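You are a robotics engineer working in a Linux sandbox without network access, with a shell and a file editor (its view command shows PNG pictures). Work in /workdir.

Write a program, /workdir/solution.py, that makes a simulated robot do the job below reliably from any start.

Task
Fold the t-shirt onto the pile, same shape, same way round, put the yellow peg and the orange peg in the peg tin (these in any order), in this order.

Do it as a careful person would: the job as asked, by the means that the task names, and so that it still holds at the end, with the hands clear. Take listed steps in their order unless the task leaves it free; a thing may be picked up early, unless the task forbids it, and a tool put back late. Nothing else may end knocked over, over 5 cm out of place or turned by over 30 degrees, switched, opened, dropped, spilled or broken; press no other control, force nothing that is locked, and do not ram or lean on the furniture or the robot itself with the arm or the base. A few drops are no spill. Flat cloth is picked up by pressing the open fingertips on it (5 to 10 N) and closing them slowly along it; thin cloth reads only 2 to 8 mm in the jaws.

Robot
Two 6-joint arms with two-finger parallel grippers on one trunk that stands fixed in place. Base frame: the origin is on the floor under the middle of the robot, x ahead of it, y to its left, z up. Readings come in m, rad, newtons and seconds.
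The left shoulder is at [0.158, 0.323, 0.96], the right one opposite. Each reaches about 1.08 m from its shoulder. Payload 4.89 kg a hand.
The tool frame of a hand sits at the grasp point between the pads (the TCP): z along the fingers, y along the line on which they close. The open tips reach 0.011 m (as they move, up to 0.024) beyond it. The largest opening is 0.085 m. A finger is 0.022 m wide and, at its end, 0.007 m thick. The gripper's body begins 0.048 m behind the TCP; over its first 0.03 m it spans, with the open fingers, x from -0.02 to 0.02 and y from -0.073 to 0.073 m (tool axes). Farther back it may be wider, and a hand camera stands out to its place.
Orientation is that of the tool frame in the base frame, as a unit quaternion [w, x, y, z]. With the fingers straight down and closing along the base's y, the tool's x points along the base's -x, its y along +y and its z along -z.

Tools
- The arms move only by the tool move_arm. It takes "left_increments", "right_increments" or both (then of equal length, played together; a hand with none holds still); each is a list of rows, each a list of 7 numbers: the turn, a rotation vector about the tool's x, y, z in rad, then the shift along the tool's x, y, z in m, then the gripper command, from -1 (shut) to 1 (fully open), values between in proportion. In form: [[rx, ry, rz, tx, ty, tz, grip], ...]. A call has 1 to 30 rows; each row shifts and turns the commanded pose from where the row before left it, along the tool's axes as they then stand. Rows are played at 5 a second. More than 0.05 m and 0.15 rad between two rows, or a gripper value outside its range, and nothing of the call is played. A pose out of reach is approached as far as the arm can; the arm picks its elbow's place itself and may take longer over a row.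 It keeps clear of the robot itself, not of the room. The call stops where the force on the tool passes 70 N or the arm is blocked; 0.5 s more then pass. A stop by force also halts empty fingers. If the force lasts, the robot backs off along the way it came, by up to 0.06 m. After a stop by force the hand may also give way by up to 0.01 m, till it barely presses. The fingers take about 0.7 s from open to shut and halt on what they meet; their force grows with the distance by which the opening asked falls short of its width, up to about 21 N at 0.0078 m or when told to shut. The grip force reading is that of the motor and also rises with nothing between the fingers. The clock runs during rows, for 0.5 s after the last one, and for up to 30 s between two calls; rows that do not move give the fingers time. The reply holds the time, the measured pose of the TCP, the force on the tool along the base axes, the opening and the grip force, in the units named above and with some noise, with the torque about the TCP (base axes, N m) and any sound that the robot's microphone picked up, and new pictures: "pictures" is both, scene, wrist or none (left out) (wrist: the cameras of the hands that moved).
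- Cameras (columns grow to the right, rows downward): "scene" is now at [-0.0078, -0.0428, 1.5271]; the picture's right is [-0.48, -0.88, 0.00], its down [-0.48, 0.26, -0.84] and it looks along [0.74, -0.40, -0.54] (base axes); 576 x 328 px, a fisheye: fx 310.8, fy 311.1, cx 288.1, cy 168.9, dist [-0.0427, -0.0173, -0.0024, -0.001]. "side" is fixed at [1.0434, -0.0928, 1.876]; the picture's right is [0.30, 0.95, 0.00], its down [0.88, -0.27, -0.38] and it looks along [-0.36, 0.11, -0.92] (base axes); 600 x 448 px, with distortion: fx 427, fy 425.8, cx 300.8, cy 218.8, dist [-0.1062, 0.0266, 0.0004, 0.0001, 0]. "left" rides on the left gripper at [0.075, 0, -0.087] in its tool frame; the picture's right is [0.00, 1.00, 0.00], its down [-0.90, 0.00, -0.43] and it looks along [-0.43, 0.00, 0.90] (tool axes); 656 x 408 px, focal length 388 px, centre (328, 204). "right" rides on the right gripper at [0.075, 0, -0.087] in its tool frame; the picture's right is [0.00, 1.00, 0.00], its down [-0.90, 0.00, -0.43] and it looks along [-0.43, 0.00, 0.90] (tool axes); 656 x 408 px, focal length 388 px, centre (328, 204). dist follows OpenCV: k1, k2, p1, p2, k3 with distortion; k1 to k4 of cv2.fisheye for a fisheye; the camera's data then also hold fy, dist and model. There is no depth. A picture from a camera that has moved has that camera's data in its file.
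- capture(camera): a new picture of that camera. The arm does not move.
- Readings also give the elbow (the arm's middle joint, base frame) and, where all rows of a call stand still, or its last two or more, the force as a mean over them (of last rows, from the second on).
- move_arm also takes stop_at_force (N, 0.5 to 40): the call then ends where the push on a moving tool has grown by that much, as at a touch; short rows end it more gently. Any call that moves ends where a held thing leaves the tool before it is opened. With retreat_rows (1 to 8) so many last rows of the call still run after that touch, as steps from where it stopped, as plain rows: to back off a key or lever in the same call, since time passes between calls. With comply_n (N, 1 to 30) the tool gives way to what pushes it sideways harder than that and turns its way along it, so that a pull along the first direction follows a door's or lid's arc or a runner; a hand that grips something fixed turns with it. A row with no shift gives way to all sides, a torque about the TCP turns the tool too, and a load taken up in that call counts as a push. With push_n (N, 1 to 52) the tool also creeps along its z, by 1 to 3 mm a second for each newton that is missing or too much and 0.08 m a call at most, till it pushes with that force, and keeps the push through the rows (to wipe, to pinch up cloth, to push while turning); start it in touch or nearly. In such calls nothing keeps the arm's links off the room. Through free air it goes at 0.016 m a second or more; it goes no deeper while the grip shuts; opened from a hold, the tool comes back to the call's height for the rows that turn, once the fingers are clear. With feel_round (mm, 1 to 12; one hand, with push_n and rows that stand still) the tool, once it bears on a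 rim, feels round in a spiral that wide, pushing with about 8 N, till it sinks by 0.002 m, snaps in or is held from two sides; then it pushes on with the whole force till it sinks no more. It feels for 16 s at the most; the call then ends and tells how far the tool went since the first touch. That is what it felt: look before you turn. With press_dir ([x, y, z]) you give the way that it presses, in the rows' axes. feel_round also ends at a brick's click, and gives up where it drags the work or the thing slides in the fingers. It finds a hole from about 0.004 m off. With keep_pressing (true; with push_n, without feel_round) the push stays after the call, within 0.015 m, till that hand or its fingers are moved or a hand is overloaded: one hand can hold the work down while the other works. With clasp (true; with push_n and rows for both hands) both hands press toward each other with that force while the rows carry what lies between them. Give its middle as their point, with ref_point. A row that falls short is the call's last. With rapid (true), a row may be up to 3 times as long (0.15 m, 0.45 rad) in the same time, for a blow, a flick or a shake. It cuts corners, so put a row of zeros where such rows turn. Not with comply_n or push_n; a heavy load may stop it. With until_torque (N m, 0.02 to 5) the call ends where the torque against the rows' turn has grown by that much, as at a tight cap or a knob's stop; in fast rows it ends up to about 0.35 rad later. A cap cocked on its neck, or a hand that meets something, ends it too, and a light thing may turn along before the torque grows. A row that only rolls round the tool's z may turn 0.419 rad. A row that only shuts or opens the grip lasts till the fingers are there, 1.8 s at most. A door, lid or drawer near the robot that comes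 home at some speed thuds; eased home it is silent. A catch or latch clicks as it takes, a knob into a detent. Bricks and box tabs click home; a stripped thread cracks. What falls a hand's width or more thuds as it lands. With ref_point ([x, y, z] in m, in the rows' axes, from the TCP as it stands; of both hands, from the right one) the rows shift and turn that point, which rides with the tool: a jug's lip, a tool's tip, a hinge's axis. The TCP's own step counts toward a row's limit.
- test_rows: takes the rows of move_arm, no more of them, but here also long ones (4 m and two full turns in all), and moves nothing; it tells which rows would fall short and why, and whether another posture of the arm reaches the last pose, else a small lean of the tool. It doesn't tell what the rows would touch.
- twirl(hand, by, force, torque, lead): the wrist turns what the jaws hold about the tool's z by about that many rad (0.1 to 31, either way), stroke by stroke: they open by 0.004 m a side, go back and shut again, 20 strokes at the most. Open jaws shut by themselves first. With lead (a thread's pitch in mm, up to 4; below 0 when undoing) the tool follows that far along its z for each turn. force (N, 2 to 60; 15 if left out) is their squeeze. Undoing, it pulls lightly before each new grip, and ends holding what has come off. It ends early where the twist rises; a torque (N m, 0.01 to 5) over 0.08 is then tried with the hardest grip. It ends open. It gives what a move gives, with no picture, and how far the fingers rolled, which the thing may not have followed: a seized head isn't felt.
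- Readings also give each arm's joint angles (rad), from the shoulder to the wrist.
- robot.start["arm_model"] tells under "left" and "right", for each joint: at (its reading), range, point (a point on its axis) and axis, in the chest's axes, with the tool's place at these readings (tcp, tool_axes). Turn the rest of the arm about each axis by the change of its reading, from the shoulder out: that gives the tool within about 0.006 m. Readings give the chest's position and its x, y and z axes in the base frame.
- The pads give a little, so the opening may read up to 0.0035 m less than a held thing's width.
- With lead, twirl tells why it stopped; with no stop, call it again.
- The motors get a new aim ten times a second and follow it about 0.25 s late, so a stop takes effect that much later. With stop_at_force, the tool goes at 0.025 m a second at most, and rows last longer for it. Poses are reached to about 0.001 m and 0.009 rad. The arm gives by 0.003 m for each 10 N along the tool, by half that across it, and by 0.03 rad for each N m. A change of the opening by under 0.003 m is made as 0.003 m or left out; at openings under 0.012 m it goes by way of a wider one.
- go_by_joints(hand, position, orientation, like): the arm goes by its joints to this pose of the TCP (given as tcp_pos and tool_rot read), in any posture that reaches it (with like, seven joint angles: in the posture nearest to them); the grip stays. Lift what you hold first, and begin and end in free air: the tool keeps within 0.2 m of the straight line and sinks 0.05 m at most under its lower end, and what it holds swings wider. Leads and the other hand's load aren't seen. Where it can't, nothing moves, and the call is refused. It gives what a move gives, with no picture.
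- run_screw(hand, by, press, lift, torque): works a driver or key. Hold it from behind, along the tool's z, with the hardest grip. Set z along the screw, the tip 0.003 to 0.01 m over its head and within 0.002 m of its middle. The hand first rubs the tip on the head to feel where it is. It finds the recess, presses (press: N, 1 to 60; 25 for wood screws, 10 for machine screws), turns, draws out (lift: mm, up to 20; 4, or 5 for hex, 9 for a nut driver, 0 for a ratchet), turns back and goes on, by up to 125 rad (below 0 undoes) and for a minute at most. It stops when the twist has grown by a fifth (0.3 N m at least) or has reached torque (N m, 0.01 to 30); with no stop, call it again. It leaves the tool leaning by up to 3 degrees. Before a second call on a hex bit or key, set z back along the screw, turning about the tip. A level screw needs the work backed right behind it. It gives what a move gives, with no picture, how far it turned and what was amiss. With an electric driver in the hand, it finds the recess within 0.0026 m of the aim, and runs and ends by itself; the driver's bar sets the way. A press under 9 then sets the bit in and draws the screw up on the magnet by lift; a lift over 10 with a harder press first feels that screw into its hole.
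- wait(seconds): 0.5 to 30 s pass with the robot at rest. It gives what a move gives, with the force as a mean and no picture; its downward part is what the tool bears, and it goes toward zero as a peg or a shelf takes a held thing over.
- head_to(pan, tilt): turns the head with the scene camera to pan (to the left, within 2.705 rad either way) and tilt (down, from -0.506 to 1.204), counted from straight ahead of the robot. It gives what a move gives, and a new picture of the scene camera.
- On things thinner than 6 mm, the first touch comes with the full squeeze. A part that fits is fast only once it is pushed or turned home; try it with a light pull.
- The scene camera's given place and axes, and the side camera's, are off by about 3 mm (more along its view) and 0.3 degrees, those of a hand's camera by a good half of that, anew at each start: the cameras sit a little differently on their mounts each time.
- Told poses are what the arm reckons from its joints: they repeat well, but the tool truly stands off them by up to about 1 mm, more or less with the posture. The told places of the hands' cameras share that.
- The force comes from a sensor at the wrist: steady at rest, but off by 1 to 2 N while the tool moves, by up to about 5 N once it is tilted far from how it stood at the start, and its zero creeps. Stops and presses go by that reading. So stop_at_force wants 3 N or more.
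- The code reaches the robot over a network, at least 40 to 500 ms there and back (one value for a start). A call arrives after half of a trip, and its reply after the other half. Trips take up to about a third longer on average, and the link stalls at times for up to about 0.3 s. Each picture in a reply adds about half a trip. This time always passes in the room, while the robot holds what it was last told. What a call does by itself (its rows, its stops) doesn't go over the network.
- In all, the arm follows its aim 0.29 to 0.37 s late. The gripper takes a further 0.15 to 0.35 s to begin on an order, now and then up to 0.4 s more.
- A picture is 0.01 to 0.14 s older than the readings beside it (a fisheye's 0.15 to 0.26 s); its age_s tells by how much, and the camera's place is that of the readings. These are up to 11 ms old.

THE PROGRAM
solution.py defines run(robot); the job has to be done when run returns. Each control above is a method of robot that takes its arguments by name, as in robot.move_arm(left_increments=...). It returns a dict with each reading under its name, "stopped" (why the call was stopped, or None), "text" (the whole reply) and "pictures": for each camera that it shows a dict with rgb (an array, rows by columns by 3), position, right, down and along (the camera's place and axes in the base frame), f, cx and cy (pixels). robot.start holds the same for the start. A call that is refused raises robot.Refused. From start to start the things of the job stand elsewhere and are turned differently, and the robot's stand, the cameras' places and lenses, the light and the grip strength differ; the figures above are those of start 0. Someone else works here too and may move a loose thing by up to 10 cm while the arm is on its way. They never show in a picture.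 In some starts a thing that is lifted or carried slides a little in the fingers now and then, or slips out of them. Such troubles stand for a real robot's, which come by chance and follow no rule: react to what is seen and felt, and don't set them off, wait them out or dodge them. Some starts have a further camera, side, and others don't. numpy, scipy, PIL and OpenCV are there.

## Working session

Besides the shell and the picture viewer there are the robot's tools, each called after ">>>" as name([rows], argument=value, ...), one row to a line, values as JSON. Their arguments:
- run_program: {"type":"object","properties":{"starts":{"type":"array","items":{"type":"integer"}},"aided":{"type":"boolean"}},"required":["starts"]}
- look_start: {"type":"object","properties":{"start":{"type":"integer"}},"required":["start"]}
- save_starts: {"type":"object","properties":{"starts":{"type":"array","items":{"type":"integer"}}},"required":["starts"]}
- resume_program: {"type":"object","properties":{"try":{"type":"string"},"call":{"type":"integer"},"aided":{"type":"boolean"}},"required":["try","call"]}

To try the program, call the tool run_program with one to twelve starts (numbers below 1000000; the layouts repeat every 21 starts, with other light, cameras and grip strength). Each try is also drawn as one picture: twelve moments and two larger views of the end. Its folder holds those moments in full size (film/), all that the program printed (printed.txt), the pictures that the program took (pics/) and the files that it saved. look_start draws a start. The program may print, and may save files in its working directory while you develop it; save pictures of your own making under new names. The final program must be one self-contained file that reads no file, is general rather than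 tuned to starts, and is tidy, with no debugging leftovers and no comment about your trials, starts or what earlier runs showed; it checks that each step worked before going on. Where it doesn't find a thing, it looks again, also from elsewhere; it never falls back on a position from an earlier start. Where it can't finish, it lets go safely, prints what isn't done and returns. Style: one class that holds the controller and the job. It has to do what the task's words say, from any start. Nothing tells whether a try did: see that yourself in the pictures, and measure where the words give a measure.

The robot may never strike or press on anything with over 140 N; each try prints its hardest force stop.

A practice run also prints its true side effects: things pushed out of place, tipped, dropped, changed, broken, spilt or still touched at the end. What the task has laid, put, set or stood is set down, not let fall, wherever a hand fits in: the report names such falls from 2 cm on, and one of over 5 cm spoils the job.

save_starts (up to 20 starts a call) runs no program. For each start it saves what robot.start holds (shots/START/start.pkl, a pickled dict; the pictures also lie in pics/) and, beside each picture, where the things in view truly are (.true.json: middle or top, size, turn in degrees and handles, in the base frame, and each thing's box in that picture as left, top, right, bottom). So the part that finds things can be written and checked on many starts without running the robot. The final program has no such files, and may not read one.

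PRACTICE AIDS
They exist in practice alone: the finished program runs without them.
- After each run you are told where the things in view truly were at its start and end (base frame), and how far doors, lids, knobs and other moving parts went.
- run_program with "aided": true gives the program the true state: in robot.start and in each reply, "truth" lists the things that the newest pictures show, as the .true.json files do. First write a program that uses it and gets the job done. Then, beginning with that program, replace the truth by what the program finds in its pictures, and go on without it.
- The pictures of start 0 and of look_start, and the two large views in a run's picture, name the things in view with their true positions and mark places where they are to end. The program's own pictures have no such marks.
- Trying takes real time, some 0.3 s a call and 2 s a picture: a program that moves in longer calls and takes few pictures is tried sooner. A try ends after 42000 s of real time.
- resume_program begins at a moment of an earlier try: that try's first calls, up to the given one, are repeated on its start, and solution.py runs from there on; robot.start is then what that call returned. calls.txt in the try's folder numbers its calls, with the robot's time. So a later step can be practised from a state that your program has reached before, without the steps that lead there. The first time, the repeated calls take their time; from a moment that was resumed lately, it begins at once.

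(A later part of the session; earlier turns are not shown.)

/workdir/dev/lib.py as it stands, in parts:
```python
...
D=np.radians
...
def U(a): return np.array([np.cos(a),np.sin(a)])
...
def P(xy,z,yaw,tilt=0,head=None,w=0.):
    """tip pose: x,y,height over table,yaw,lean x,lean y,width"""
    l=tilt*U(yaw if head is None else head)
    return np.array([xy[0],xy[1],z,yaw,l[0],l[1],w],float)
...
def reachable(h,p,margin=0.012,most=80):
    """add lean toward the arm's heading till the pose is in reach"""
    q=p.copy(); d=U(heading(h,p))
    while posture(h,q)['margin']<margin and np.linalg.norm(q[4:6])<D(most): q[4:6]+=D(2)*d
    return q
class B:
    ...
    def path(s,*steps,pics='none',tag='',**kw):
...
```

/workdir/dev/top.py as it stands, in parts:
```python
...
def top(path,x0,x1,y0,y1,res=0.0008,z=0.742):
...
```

View /workdir/runs/006_start3/film.png

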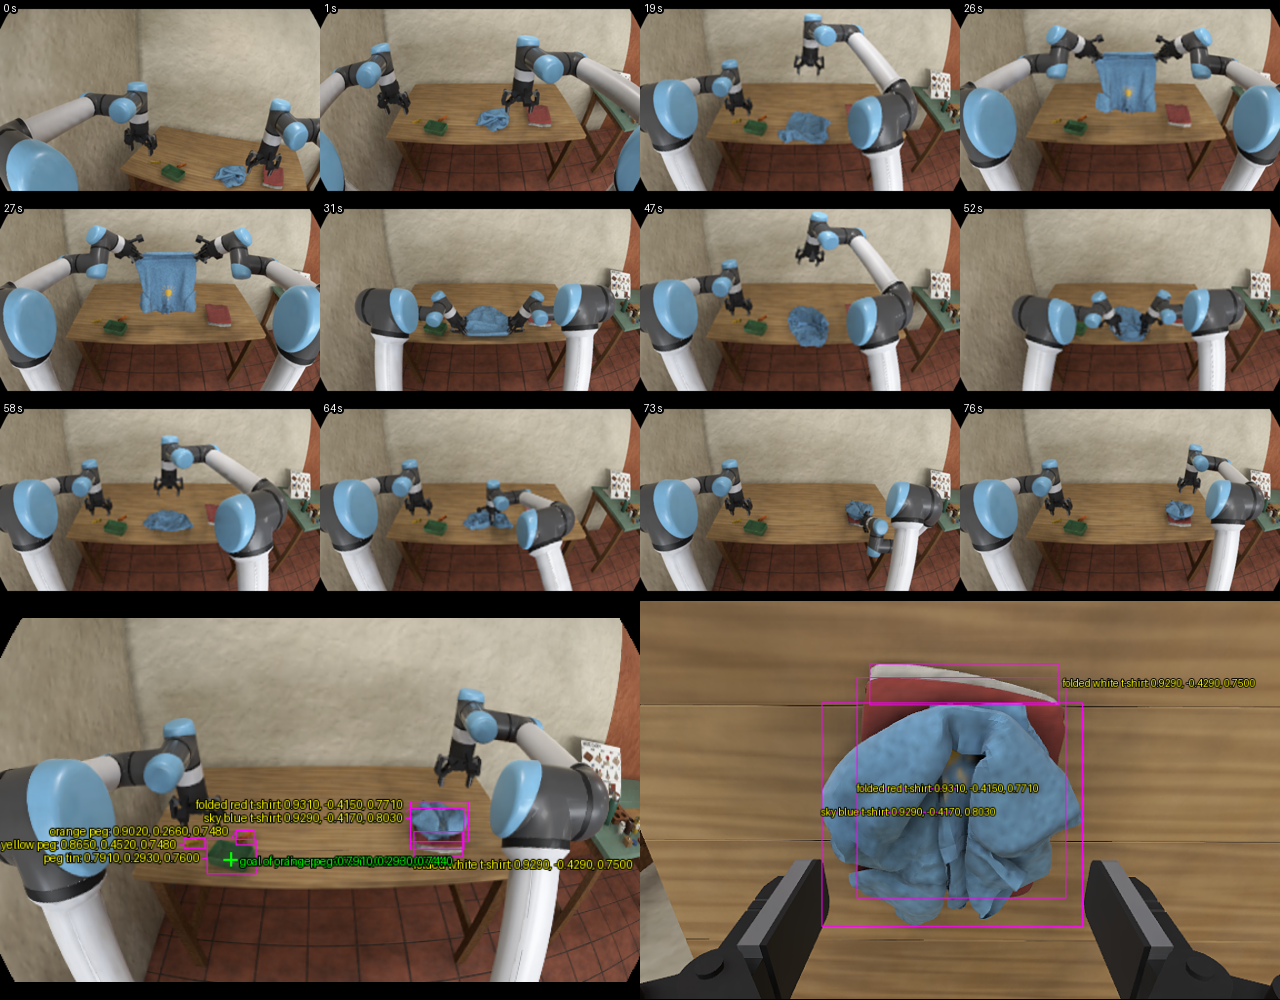

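```bash
cd /workdir; cat dev/top.py dev/sheet.py; for s in 3 24 12 31; do ls runs/006_start$s/pics/*side.png | xargs -n1 basename | tr '\n' ' '; echo; done
```

```text
import sys; sys.path.insert(0,'/workdir/dev')
from cam import *; from sheet import sheet
def top(path,x0,x1,y0,y1,res=0.0008,z=0.742):
    c=load(path); im=ortho(c,x0,x1,y0,y1,res,z)
    px=lambda x,y:(int((y1-y)/res),int((x1-x)/res))
    xs=np.arange(np.ceil(x0/0.05)*0.05,x1,0.05); ys=np.arange(np.ceil(y0/0.05)*0.05,y1,0.05)
    for x in xs:
        cv2.putText(im,f'{x:.2f}',px(x,y1),0,0.35,(255,255,255),1)
        for y in ys: cv2.drawMarker(im,px(x,y),(255,255,255),0,5)
    for y in ys: cv2.putText(im,f'{y:.2f}',px(x0+0.003,y+0.012),0,0.35,(255,255,255),1)
    return im
if __name__=='__main__':
    a=[float(x) for x in sys.argv[1:6]]
    sheet([top(p,*a) for p in sys.argv[6:]],cols=2 if len(sys.argv)>7 else 1)
import cv2, numpy as np, sys, os
def sheet(paths,name='/workdir/v/s.png',cols=2,scale=1.0):
    ims=[]
    for p in paths:
        im=cv2.imread(p) if isinstance(p,str) else p.copy()
        if scale!=1: im=cv2.resize(im,None,fx=scale,fy=scale,interpolation=cv2.INTER_CUBIC if scale>1 else cv2.INTER_AREA)
        if isinstance(p,str): cv2.putText(im,os.path.basename(p)[:-4],(5,18),0,0.55,(0,255,0),1)
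        ims.append(im)
    h=max(i.shape[0] for i in ims); w=max(i.shape[1] for i in ims)
    rows=(len(ims)+cols-1)//cols
    S=np.zeros((rows*h,cols*w,3),np.uint8)
    for k,i in enumerate(ims): S[k//cols*h:k//cols*h+i.shape[0],k%cols*w:k%cols*w+i.shape[1]]=i
    cv2.imwrite(name,S)
if __name__=='__main__':
    sheet(sys.argv[3:],cols=int(sys.argv[1]),scale=float(sys.argv[2]))
000_side.png 009_side.png 011_side.png 016_side.png 021_side.png 026_side.png 029_side.png 
000_side.png 007_side.png 009_side.png 014_side.png 018_side.png 023_side.png 026_side.png 
000_side.png 007_side.png 009_side.png 014_side.png 018_side.png 022_side.png 025_side.png 
000_side.png 007_side.png 009_side.png 013_side.png 018_side.png 023_side.png 026_side.png 
```

```bash
cd /workdir; cat > dev/grid.py <<'E'
import sys,glob,cv2,numpy as np
sys.path.insert(0,'/workdir/dev')
from top import top
# usage: grid.py pattern x0 x1 y0 y1 res run1 run2 ...
pat=sys.argv[1]; x0,x1,y0,y1,res=map(float,sys.argv[2:7]); rows=[]
for r in sys.argv[7:]:
    fs=[f for f in sorted(glob.glob(f'/workdir/runs/{r}/pics/{pat}.png')) if '/000_' not in f]
    ims=[]
    for f in fs:
        im=top(f,x0,x1,y0,y1,res,0.75); ims.append(im)
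    rows.append(np.hstack(ims))
W=max(r.shape[1] for r in rows)
out=np.vstack([np.pad(r,((0,0),(0,W-r.shape[1]),(0,0))) for r in rows])
cv2.imwrite('/workdir/v/s.png',out); print(out.shape)
E
python3 dev/grid.py '*side' 0.55 1.2 -0.35 0.25 0.002 006_start3 006_start24 006_start12 006_start31
```

```text
(1300, 1800, 3)
```

View /workdir/v/s.png

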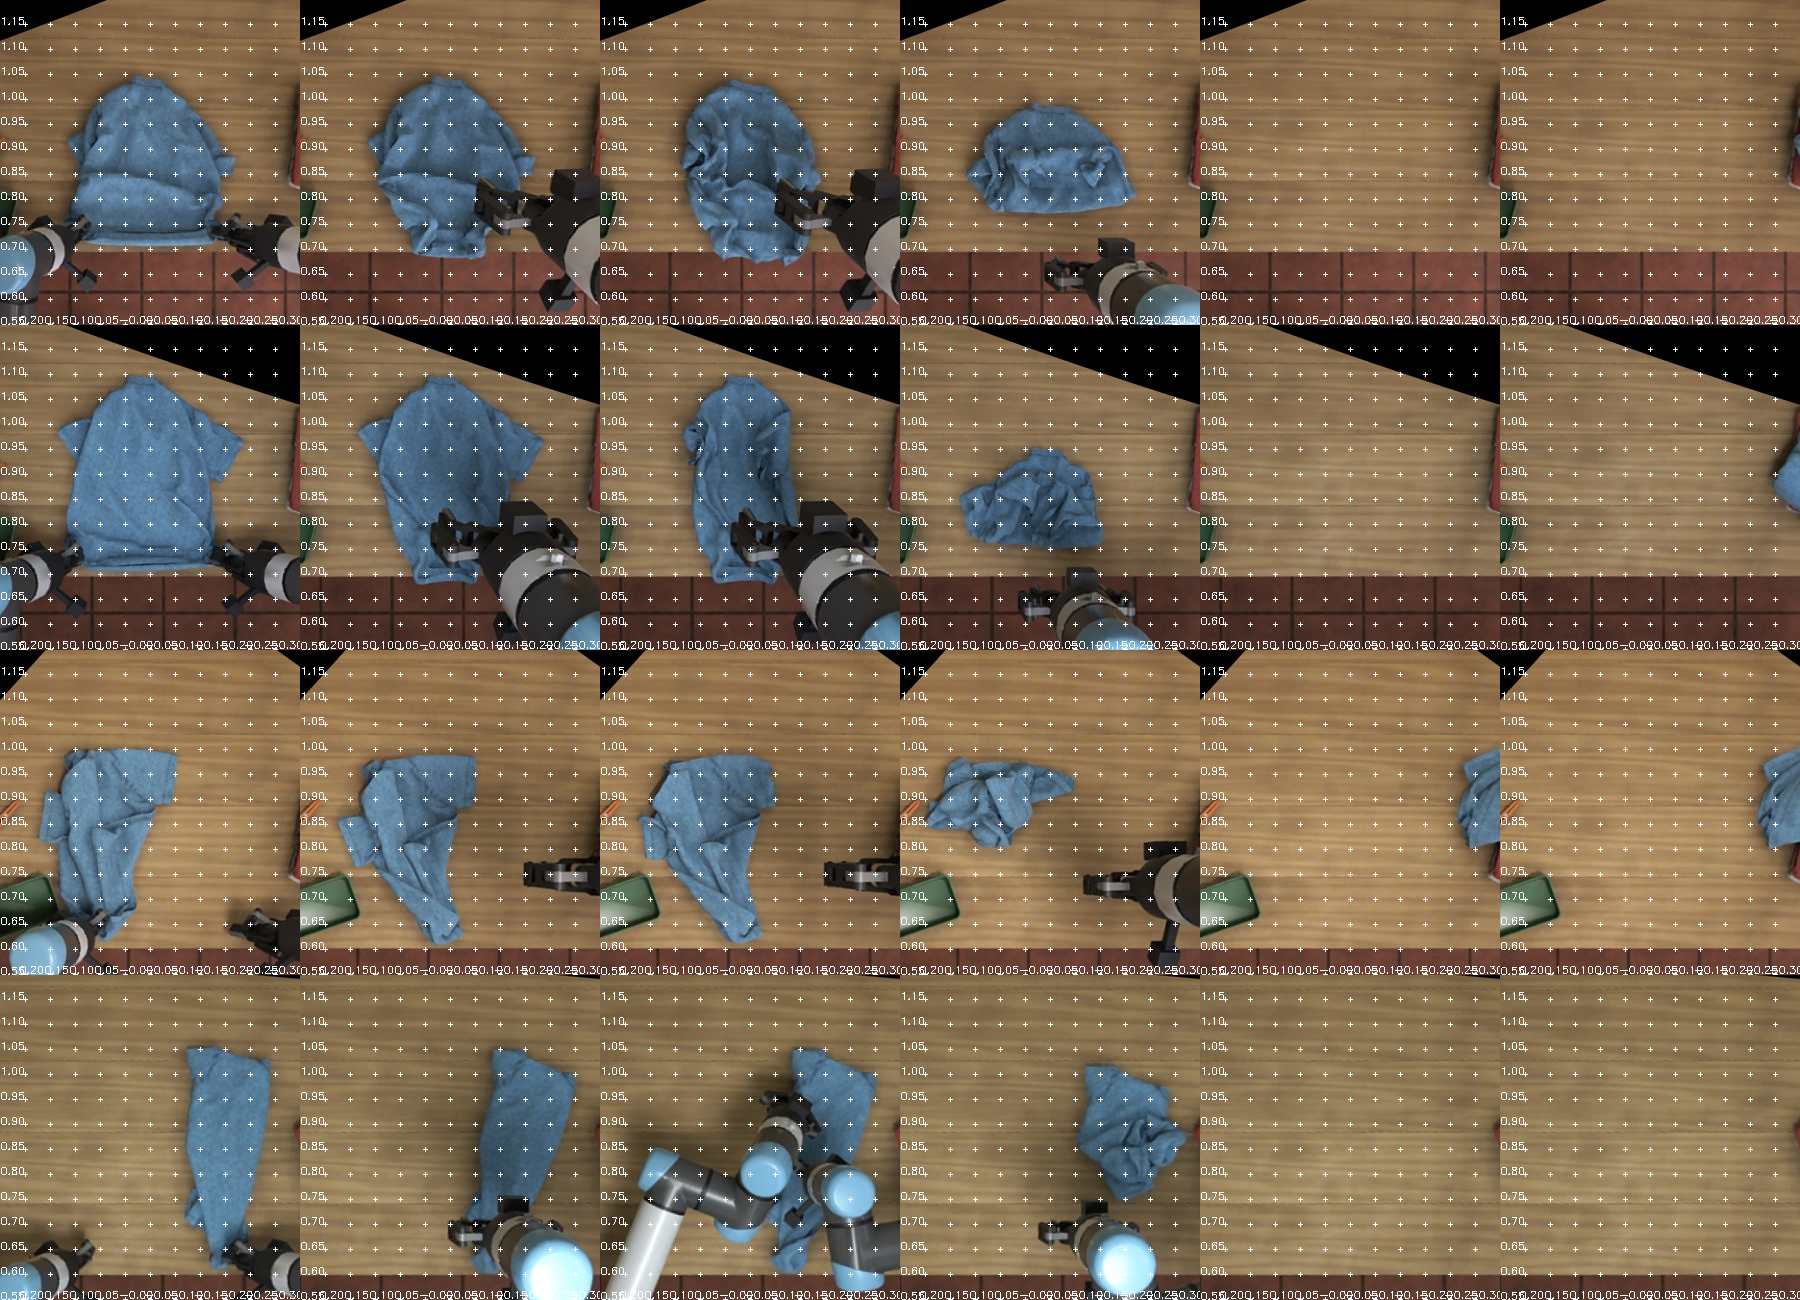

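```bash
cd /workdir; for s in 24 12 31; do echo == $s; grep -v '^   ?' runs/006_start$s/printed.txt | cut -c1-180 | sed -n '4,16p'; done; ls runs/006_start24/pics/*right.png | xargs -n1 basename | tr '\n' ' '; R=runs/006_start24/pics; python3 dev/sheet.py 3 0.9 $(ls $R/*right.png | sed -n '2,10p')
```

```text
== 24
[13.4 | 1166] move_arm pinch A (24 rows R) l: p[0.932 0.103 1.187] F[-2.9 -4.5 -1.3] o0.0048 g7.9 r: p[ 0.932 -0.183  1.211] F[0.9 1.1 3.5] o0.0052 g39.6
     1.22 [[0.897, -0.206, 0.929], [0.926, 0.033, 0.845], [0.913, 0.083, 1.018], [0.937, -0.177, 1.181]] 0.13 [0.939, 0.067, 1.159]
[19.1 | 1623] move_arm lay A (22 rows R) l: p[0.68  0.32  0.971] F[ 0.4  0.  -0.4] o0.0848 g0.2 r: p[ 0.779 -0.04   1.15 ] F[ 0.3 -0.1  0.8] o0.0852 g0.2
     0.771 [[0.881, -0.21, 0.742], [0.966, 0.041, 0.742], [0.75, 0.104, 0.771], [0.713, -0.207, 0.593]] 0.54 [0.691, 0.034, 0.58]
[25.9 | 2007] move_arm pinch B (29 rows R) l: p[0.782 0.103 1.245] F[-3.4 -7.3 -1.6] o0.004 g39.5 r: p[ 0.782 -0.182  1.245] F[1.3 6.8 5. ] o0.0028 g39.6
     1.25 [[0.812, -0.168, 1.228], [0.813, 0.095, 1.227], [0.823, 0.097, 0.908], [0.746, -0.176, 0.919]] 0.16 [0.795, -0.032, 0.839]
[30.0 | 2151] move_arm lay B (15 rows R) l: p[0.74  0.102 0.785] F[ -1.2 -11.2   0. ] o0.004 g39.9 r: p[ 0.739 -0.181  0.784] F[-0.5  8.4  1.6] o0.0028 g40.0
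     0.779 [[0.748, -0.16, 0.755], [0.752, 0.085, 0.759], [1.002, 0.127, 0.744], [0.98, -0.232, 0.748]] 0.7 [1.102, -0.032, 0.742]
[34.4 | 2373] move_arm corners in (14 rows R) l: p[0.68  0.32  0.971] F[ 0.3  0.2 -0.1] o0.0852 g0.0 r: p[ 0.857 -0.042  1.169] F[ 1.1 -1.2  2. ] o0.0848 g0.1
     0.779 [[0.731, -0.071, 0.755], [0.74, -0.009, 0.758], [1.002, 0.127, 0.744], [0.98, -0.232, 0.748]] 0.64 [1.102, -0.032, 0.742]
left sleeve u 0.13114442501143486 v 0.09650634325128098
right sleeve u 0.16728997595414213 v 0.12633552702234654
[39.1 | 2535] move_arm pinch C (14 rows R) l: p[0.963 0.077 0.769] F[-0.5 -0.1  4.5] o0.0032 g39.3 r: p[ 0.944 -0.185  0.765] F[-0.4  0.5  4.5] o0.004 g8.7
== 12
[12.4 | 999] move_arm pinch A (23 rows R) l: p[0.834 0.073 1.16 ] F[ 1.4 -4.2  2.7] o0.0039 g30.0 r: p[ 0.834 -0.213  1.238] F[ 0.3  7.1 -2.8] o0.0062 g8.2
     1.245 [[0.792, -0.244, 0.949], [0.817, -0.037, 0.834], [0.826, 0.043, 0.998], [0.838, -0.205, 1.206]] 0.12 [0.84, 0.036, 1.134]
[17.7 | 1471] move_arm lay A (22 rows R) l: p[0.58  0.291 0.97 ] F[0.9 0.2 0.1] o0.0846 g0.1 r: p[ 0.68  -0.069  1.15 ] F[ 0.   0.3 -0.3] o0.085 g0.1
     0.772 [[0.745, -0.245, 0.742], [0.83, -0.031, 0.742], [0.692, 0.082, 0.757], [0.584, -0.222, 0.586]] 0.56 [0.58, 0.024, 0.602]
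[24.3 | 1854] move_arm pinch B (29 rows R) l: p[0.684 0.076 1.244] F[3.1 3.6 2.1] o0.0043 g4.4 r: p[ 0.684 -0.216  1.244] F[-0.7  0.2 -2.2] o0.0 g0.3
     1.254 [[0.77, 0.016, 1.036], [0.709, 0.051, 1.178], [0.723, 0.111, 0.933], [0.671, -0.034, 0.845]] 0.15 [0.7, 0.037, 0.866]
[28.5 | 2063] move_arm lay B (16 rows R) l: p[0.64  0.074 0.781] F[0.6 0.4 1. ] o0.0043 g4.3 r: p[ 0.64  -0.215  0.781] F[-0.1  0.3 -0.2] o0.0 g0.4
     0.8 [[0.837, 0.017, 0.753], [0.69, 0.048, 0.76], [0.916, 0.146, 0.746], [0.993, -0.093, 0.743]] 0.45 [0.991, 0.082, 0.756]
[32.6 | 2159] move_arm corners in (14 rows R) l: p[0.58  0.29  0.969] F[0.  0.4 0.9] o0.085 g0.1 r: p[ 0.76 -0.07  1.17] F[ 0.  -0.3  0.3] o0.0846 g0.1
     0.796 [[0.818, 0.001, 0.751], [0.68, -0.017, 0.773], [0.865, 0.165, 0.749], [0.987, -0.089, 0.744]] 0.43 [0.972, 0.087, 0.756]
left sleeve u 0.09537615826625188 v 0.042588953243719904
right sleeve u 0.12254655374933109 v 0.0890536295678197
[36.8 | 2374] move_arm pinch C (14 rows R) l: p[0.865 0.105 0.77 ] F[-1.8  1.8 13.6] o0.0059 g11.4 r: p[ 0.929 -0.071  0.767] F[-1.1 -0.1  4.5] o0.0039 g6.7
== 31
[13.7 | 1135] move_arm pinch A (24 rows R) l: p[0.834 0.083 1.176] F[-0.4 -4.6 -0.1] o0.0051 g6.6 r: p[ 0.834 -0.203  1.224] F[-0.6  2.8 -0.4] o0.0047 g41.3
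     1.229 [[0.793, -0.227, 0.935], [0.838, -0.005, 0.836], [0.83, 0.082, 1.009], [0.838, -0.196, 1.19]] 0.13 [0.838, 0.047, 1.148]
[20.1 | 1635] move_arm lay A (22 rows R) l: p[0.58  0.298 0.97 ] F[ 0.1 -0.1  0.4] o0.085 g0.1 r: p[ 0.68  -0.061  1.151] F[ 0.1 -0.3 -0.9] o0.085 g0.0
     0.767 [[0.779, -0.229, 0.742], [0.865, -0.002, 0.742], [0.687, 0.097, 0.76], [0.587, -0.216, 0.603]] 0.58 [0.578, 0.023, 0.604]
   ! stopped in row 29 (left hand): the held thing left the tool; the commanded pose is now the measured one
[26.9 | 2010] move_arm pinch B (29 rows R) l: p[0.683 0.085 1.245] F[-0.7  1.4  0.1] o0.0 g19.2 r: p[ 0.684 -0.207  1.245] F[-0.8 -0.3 -1.2] o0.0039 g41.7
     1.261 [[0.704, -0.192, 1.233], [0.769, -0.265, 1.021], [0.657, -0.292, 0.799], [0.62, -0.246, 0.938]] 0.14 [0.681, -0.365, 0.875]
[32.2 | 2189] move_arm lay B (14 rows R) l: p[0.64  0.087 0.782] F[ 0.4 -0.4  0.4] o0.0 g33.6 r: p[ 0.64  -0.205  0.781] F[-0.2 -1.2  0.5] o0.0035 g41.4
     0.778 [[0.639, -0.188, 0.759], [0.755, -0.151, 0.741], [1.059, -0.178, 0.749], [0.823, -0.218, 0.741]] 0.38 [1.013, -0.281, 0.742]
[36.9 | 2444] move_arm corners in (14 rows R) l: p[0.58  0.301 0.97 ] F[ 0.2 -0.4  0. ] o0.085 g0.0 r: p[ 0.76 -0.06  1.17] F[-0.7 -0.6  0.5] o0.0846 g0.0
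     0.792 [[0.634, -0.097, 0.748], [0.753, -0.121, 0.741], [1.053, -0.187, 0.749], [0.807, -0.201, 0.741]] 0.38 [0.981, -0.295, 0.742]
left sleeve u 0.0991864941283485 v 0.012603560402765742
right sleeve u 0.007339394227424549 v 0.19421063214646347
000_right.png 003_right.png 005_right.png 008_right.png 010_right.png 012_right.png 015_right.png 016_right.png 019_right.png 020_right.png 022_right.png 025_right.png 
```

View /workdir/v/s.png

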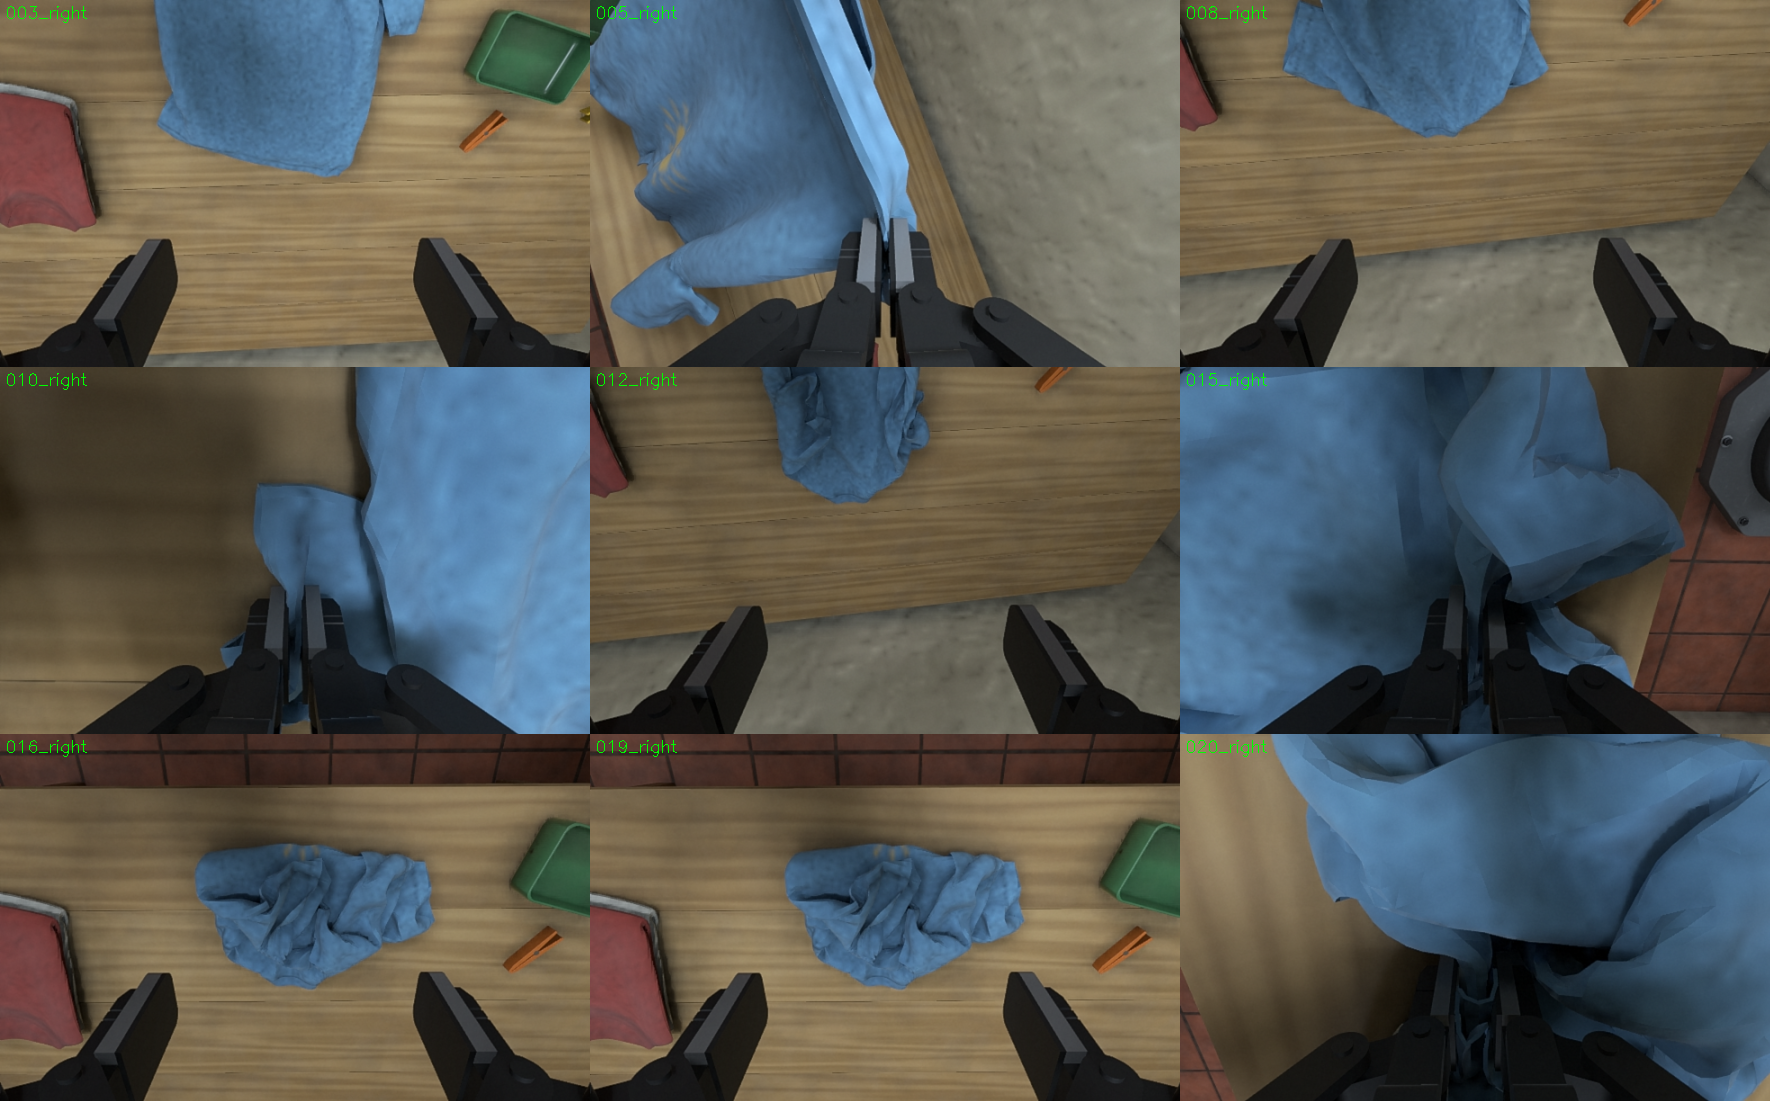

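View /workdir/v/s.png

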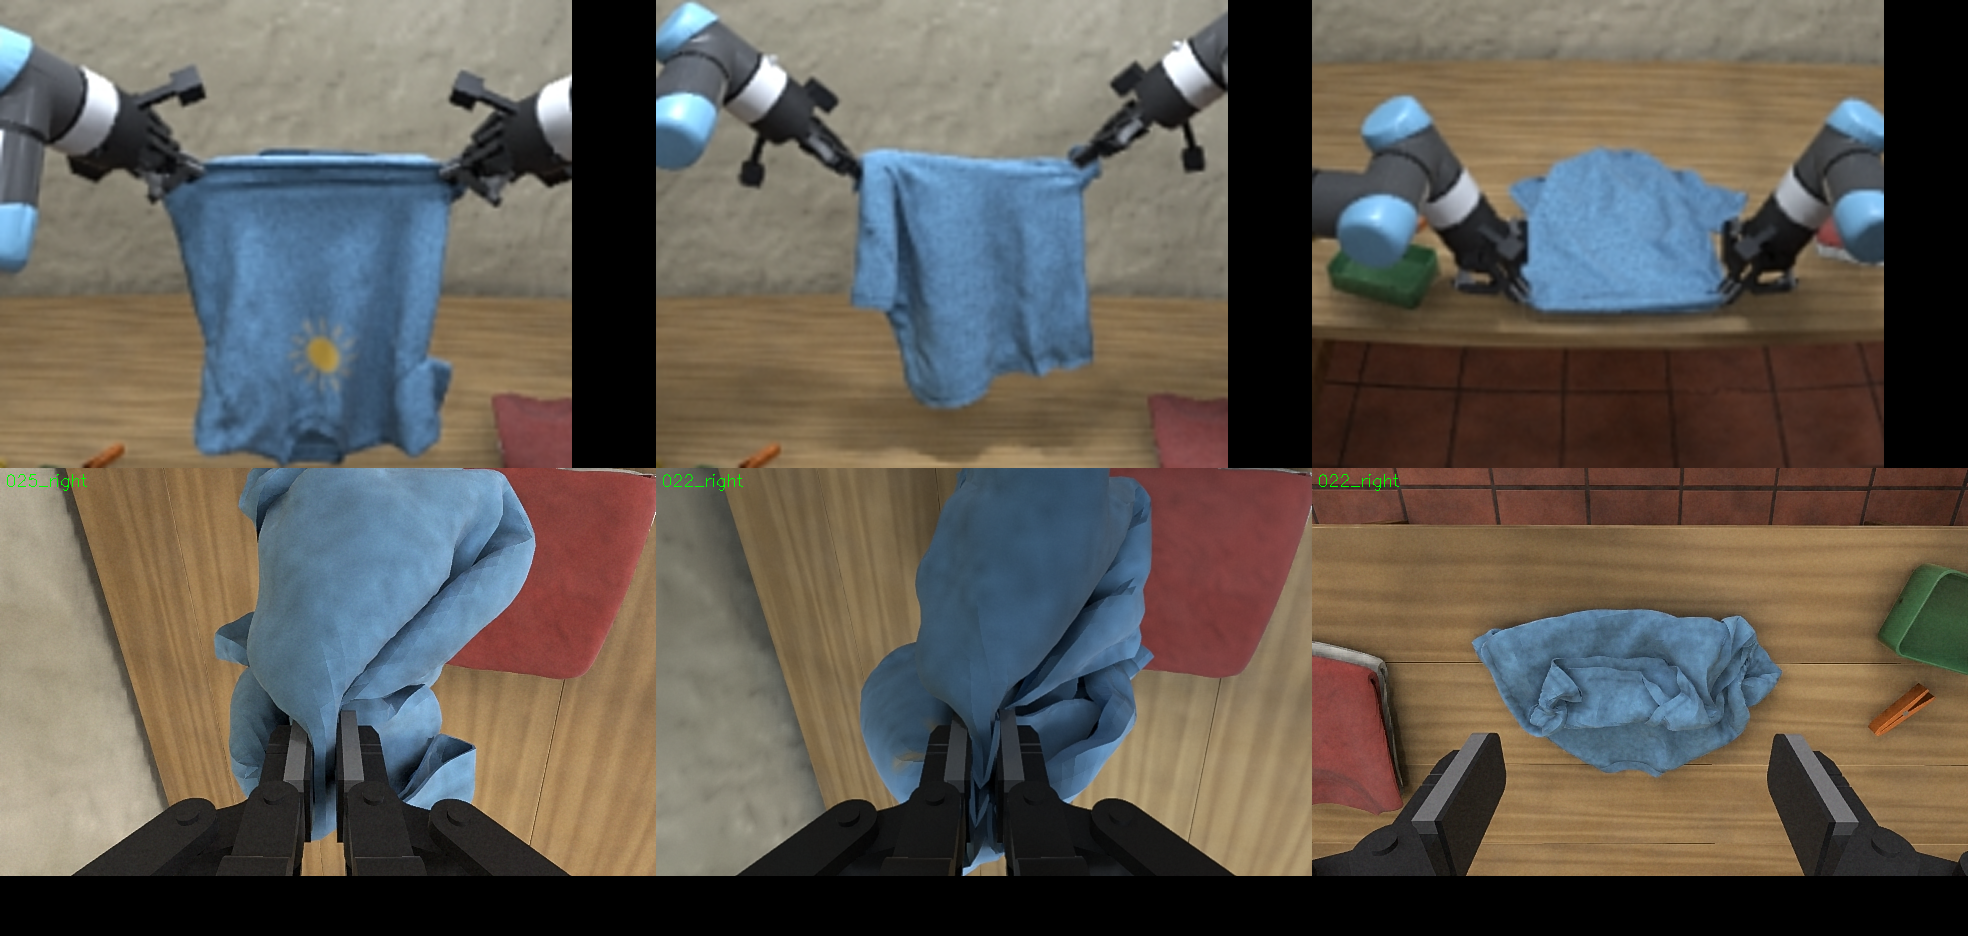

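```bash
cd /workdir; cat > dev/e5.py <<'E'
def run(robot):
    b=B(robot); c=np.array([0.802,-0.425]); a=D(24); f=U(a); l=U(a+np.pi/2)
    def show():
        for t in b.last.get('truth') or []:
            if 'folded' in t['name']: print(t)
    R=lambda xy,z,yaw=a,t=0,w=0.0,head=None,**k:{'right':reachable('right',P(xy,z,yaw,D(t),head,w))}|k
    b.path(R(c-0.06*f,0.25,w=0.085),pics='wrist'); show()
    b.path(R(c,0.06),{'n':2})
    b.path(R(c,0.03),stop_at_force=5,tag='top',pics='wrist'); show()
    b.path(R(c,0.08),R(c-0.14*l,0.08),R(c-0.14*l,0.03))
    b.path(R(c-0.08*l,0.03),stop_at_force=8,tag='side red',pics='wrist'); show()
    b.path(R(c-0.14*l,0.03),R(c-0.14*l,0.008))
    b.path(R(c-0.08*l,0.008),stop_at_force=8,tag='side white',pics='wrist'); show()
    b.path(R(c-0.14*l,0.008),R(c-0.14*l,0.1),R(c-0.2*f,0.1),R(c-0.2*f,0.02,a,70,0.085),pics='wrist'); show()
    b.path(R(c-0.06*f,0.25,w=0.085),pics='wrist'); show()
E
cat dev/lib.py dev/e5.py > solution.py
```

```text
(no output)
```

>>> run_program(starts=[14], aided=true)

```text
start 14: the program ran to its end; ended at 23 s after 9 calls; force stops 0; side effects: none; picture: runs/007_start14/film.png
truly, at the start (base frame, m): sky blue t-shirt middle [0.793, -0.143, 0.766], its own corners (two of the hem, then the upper outer ends) [[0.808, -0.155, 0.741], [0.796, -0.089, 0.741], [0.787, -0.048, 0.745], [0.83, -0.234, 0.741]], the middle of its top edge [0.832, -0.035, 0.741], 24% lying open; yellow peg middle [0.696, 0.407, 0.748], turned 144.0 degrees; peg tin top [0.817, 0.15, 0.744], turned 33.0 degrees; orange peg middle [0.875, 0.329, 0.748], turned 111.0 degrees; peg tin middle [0.817, 0.15, 0.76], turned 33.0 degrees
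truly, at the end (base frame, m): sky blue t-shirt middle [0.793, -0.143, 0.766], its own corners (two of the hem, then the upper outer ends) [[0.808, -0.155, 0.741], [0.796, -0.089, 0.741], [0.787, -0.048, 0.745], [0.83, -0.234, 0.741]], the middle of its top edge [0.832, -0.035, 0.741], 24% lying open; yellow peg middle [0.696, 0.407, 0.748], turned 144.0 degrees; peg tin top [0.817, 0.15, 0.744], turned 33.0 degrees; orange peg middle [0.875, 0.329, 0.748], turned 111.0 degrees; folded red t-shirt middle [0.784, -0.382, 0.771], turned -65.0 degrees; folded white t-shirt middle [0.793, -0.409, 0.75], turned -67.0 degrees; peg tin middle [0.817, 0.15, 0.76], turned 33.0 degrees
95] F[ 0.4 -1.   0.5] o0.0 g21.5
     0.813 [[0.808, -0.155, 0.741], [0.796, -0.089, 0.741], [0.787, -0.048, 0.745], [0.83, -0.234, 0.741]] 0.24 [0.832, -0.035, 0.741]
{'name': 'folded white t-shirt', 'centre': [0.804, -0.431, 0.75], 'size': [0.189, 0.229, 0.021], 'yaw': -68.0, 'tilt': 0, 'foot_top_z': [0.738, 0.762]}
{'name': 'folded red t-shirt', 'centre': [0.795, -0.405, 0.771], 'size': [0.189, 0.229, 0.021], 'yaw': -65.0, 'tilt': 0, 'foot_top_z': [0.761, 0.782]}
[12.9 | 36] move_arm  (3 rows) l: p[0.613 0.305 1.027] F[ 0.4  0.2 -0.3] o0.0852 g0.2 r: p[ 0.858 -0.553  0.772] F[0.1 0.2 0.5] o0.0 g22.7
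     0.813 [[0.808, -0.155, 0.741], [0.796, -0.089, 0.741], [0.787, -0.048, 0.745], [0.83, -0.234, 0.741]] 0.24 [0.832, -0.035, 0.741]
[16.0 | 50] move_arm side white (2 rows) l: p[0.613 0.305 1.027] F[ 0.   0.1 -0.1] o0.0852 g0.0 r: p[ 0.834 -0.498  0.773] F[ 0.3 -1.3 -0.1] o0.0 g21.9
     0.813 [[0.808, -0.155, 0.741], [0.796, -0.089, 0.741], [0.787, -0.048, 0.745], [0.83, -0.234, 0.741]] 0.24 [0.832, -0.035, 0.741]
{'name': 'folded white t-shirt', 'centre': [0.793, -0.409, 0.75], 'size': [0.189, 0.229, 0.021], 'yaw': -67.0, 'tilt': 0, 'foot_top_z': [0.738, 0.762]}
{'name': 'folded red t-shirt', 'centre': [0.784, -0.382, 0.771], 'size': [0.189, 0.229, 0.021], 'yaw': -65.0, 'tilt': 0, 'foot_top_z': [0.761, 0.782]}
[20.6 | 63] move_arm  (19 rows) l: p[0.614 0.304 1.027] F[ 0.1  0.1 -0.1] o0.0852 g0.0 r: p[ 0.61  -0.51   0.764] F[-3.9 -0.6 -2.2] o0.0852 g0.1
     0.813 [[0.808, -0.155, 0.741], [0.796, -0.089, 0.741], [0.787, -0.048, 0.745], [0.83, -0.234, 0.741]] 0.24 [0.832, -0.035, 0.741]
{'name': 'folded white t-shirt', 'centre': [0.793, -0.409, 0.75], 'size': [0.189, 0.229, 0.021], 'yaw': -67.0, 'tilt': 0, 'foot_top_z': [0.738, 0.762]}
{'name': 'folded red t-shirt', 'centre': [0.784, -0.382, 0.771], 'size': [0.189, 0.229, 0.021], 'yaw': -65.0, 'tilt': 0, 'foot_top_z': [0.761, 0.782]}
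[23.2 | 70] move_arm  (9 rows) l: p[0.613 0.305 1.027] F[ 0.2  0.1 -0.2] o0.0852 g0.1 r: p[ 0.747 -0.45   1.001] F[-0.1 -0.7  0.5] o0.0852 g0.0
     0.813 [[0.808, -0.155, 0.741], [0.796, -0.089, 0.741], [0.787, -0.048, 0.745], [0.83, -0.234, 0.741]] 0.24 [0.832, -0.035, 0.741]
{'name': 'folded red t-shirt', 'centre': [0.784, -0.382, 0.771], 'size': [0.189, 0.229, 0.021], 'yaw': -65.0, 'tilt': 0, 'foot_top_z': [0.761, 0.782]}
{'name': 'folded white t-shirt', 'centre': [0.793, -0.409, 0.75], 'size': [0.189, 0.229, 0.021], 'yaw': -67.0, 'tilt': 0, 'foot_top_z': [0.738, 0.762]}
```

```bash
cd /workdir; grep '^\[' runs/007_start14/printed.txt | sed 's/l: p.*r: p/r: p/' | cut -c1-150; grep '!' runs/007_start14/printed.txt; python3 dev/sheet.py 2 1 $(ls runs/007_start14/pics/*right.png | sed -n '2p;3p;6p;7p')
```

```text
[2.5 | 6] move_arm  (9 rows) r: p[ 0.747 -0.45   1.001] F[-0.2  0.4  0.1] o0.0852 g0.0
[4.5 | 10] move_arm  (6 rows) r: p[ 0.802 -0.425  0.824] F[ 0.1 -0.5  0.1] o0.0 g21.9
[6.4 | 15] move_arm top (1 rows) r: p[ 0.803 -0.425  0.805] F[-0.2 -0.3  0. ] o0.0 g21.8
[8.4 | 22] move_arm  (6 rows) r: p[ 0.858 -0.553  0.795] F[ 0.3 -0.2  0.6] o0.0 g21.6
[11.5 | 32] move_arm side red (2 rows) r: p[ 0.834 -0.499  0.795] F[ 0.4 -1.   0.5] o0.0 g21.5
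[12.9 | 36] move_arm  (3 rows) r: p[ 0.858 -0.553  0.772] F[0.1 0.2 0.5] o0.0 g22.7
[16.0 | 50] move_arm side white (2 rows) r: p[ 0.834 -0.498  0.773] F[ 0.3 -1.3 -0.1] o0.0 g21.9
[20.6 | 63] move_arm  (19 rows) r: p[ 0.61  -0.51   0.764] F[-3.9 -0.6 -2.2] o0.0852 g0.1
[23.2 | 70] move_arm  (9 rows) r: p[ 0.747 -0.45   1.001] F[-0.1 -0.7  0.5] o0.0852 g0.0
   ! stopped in row 1 (right hand): the force on the tool changed by as much as was asked; the commanded pose now lies on the row's line, as far along as the tool got
```

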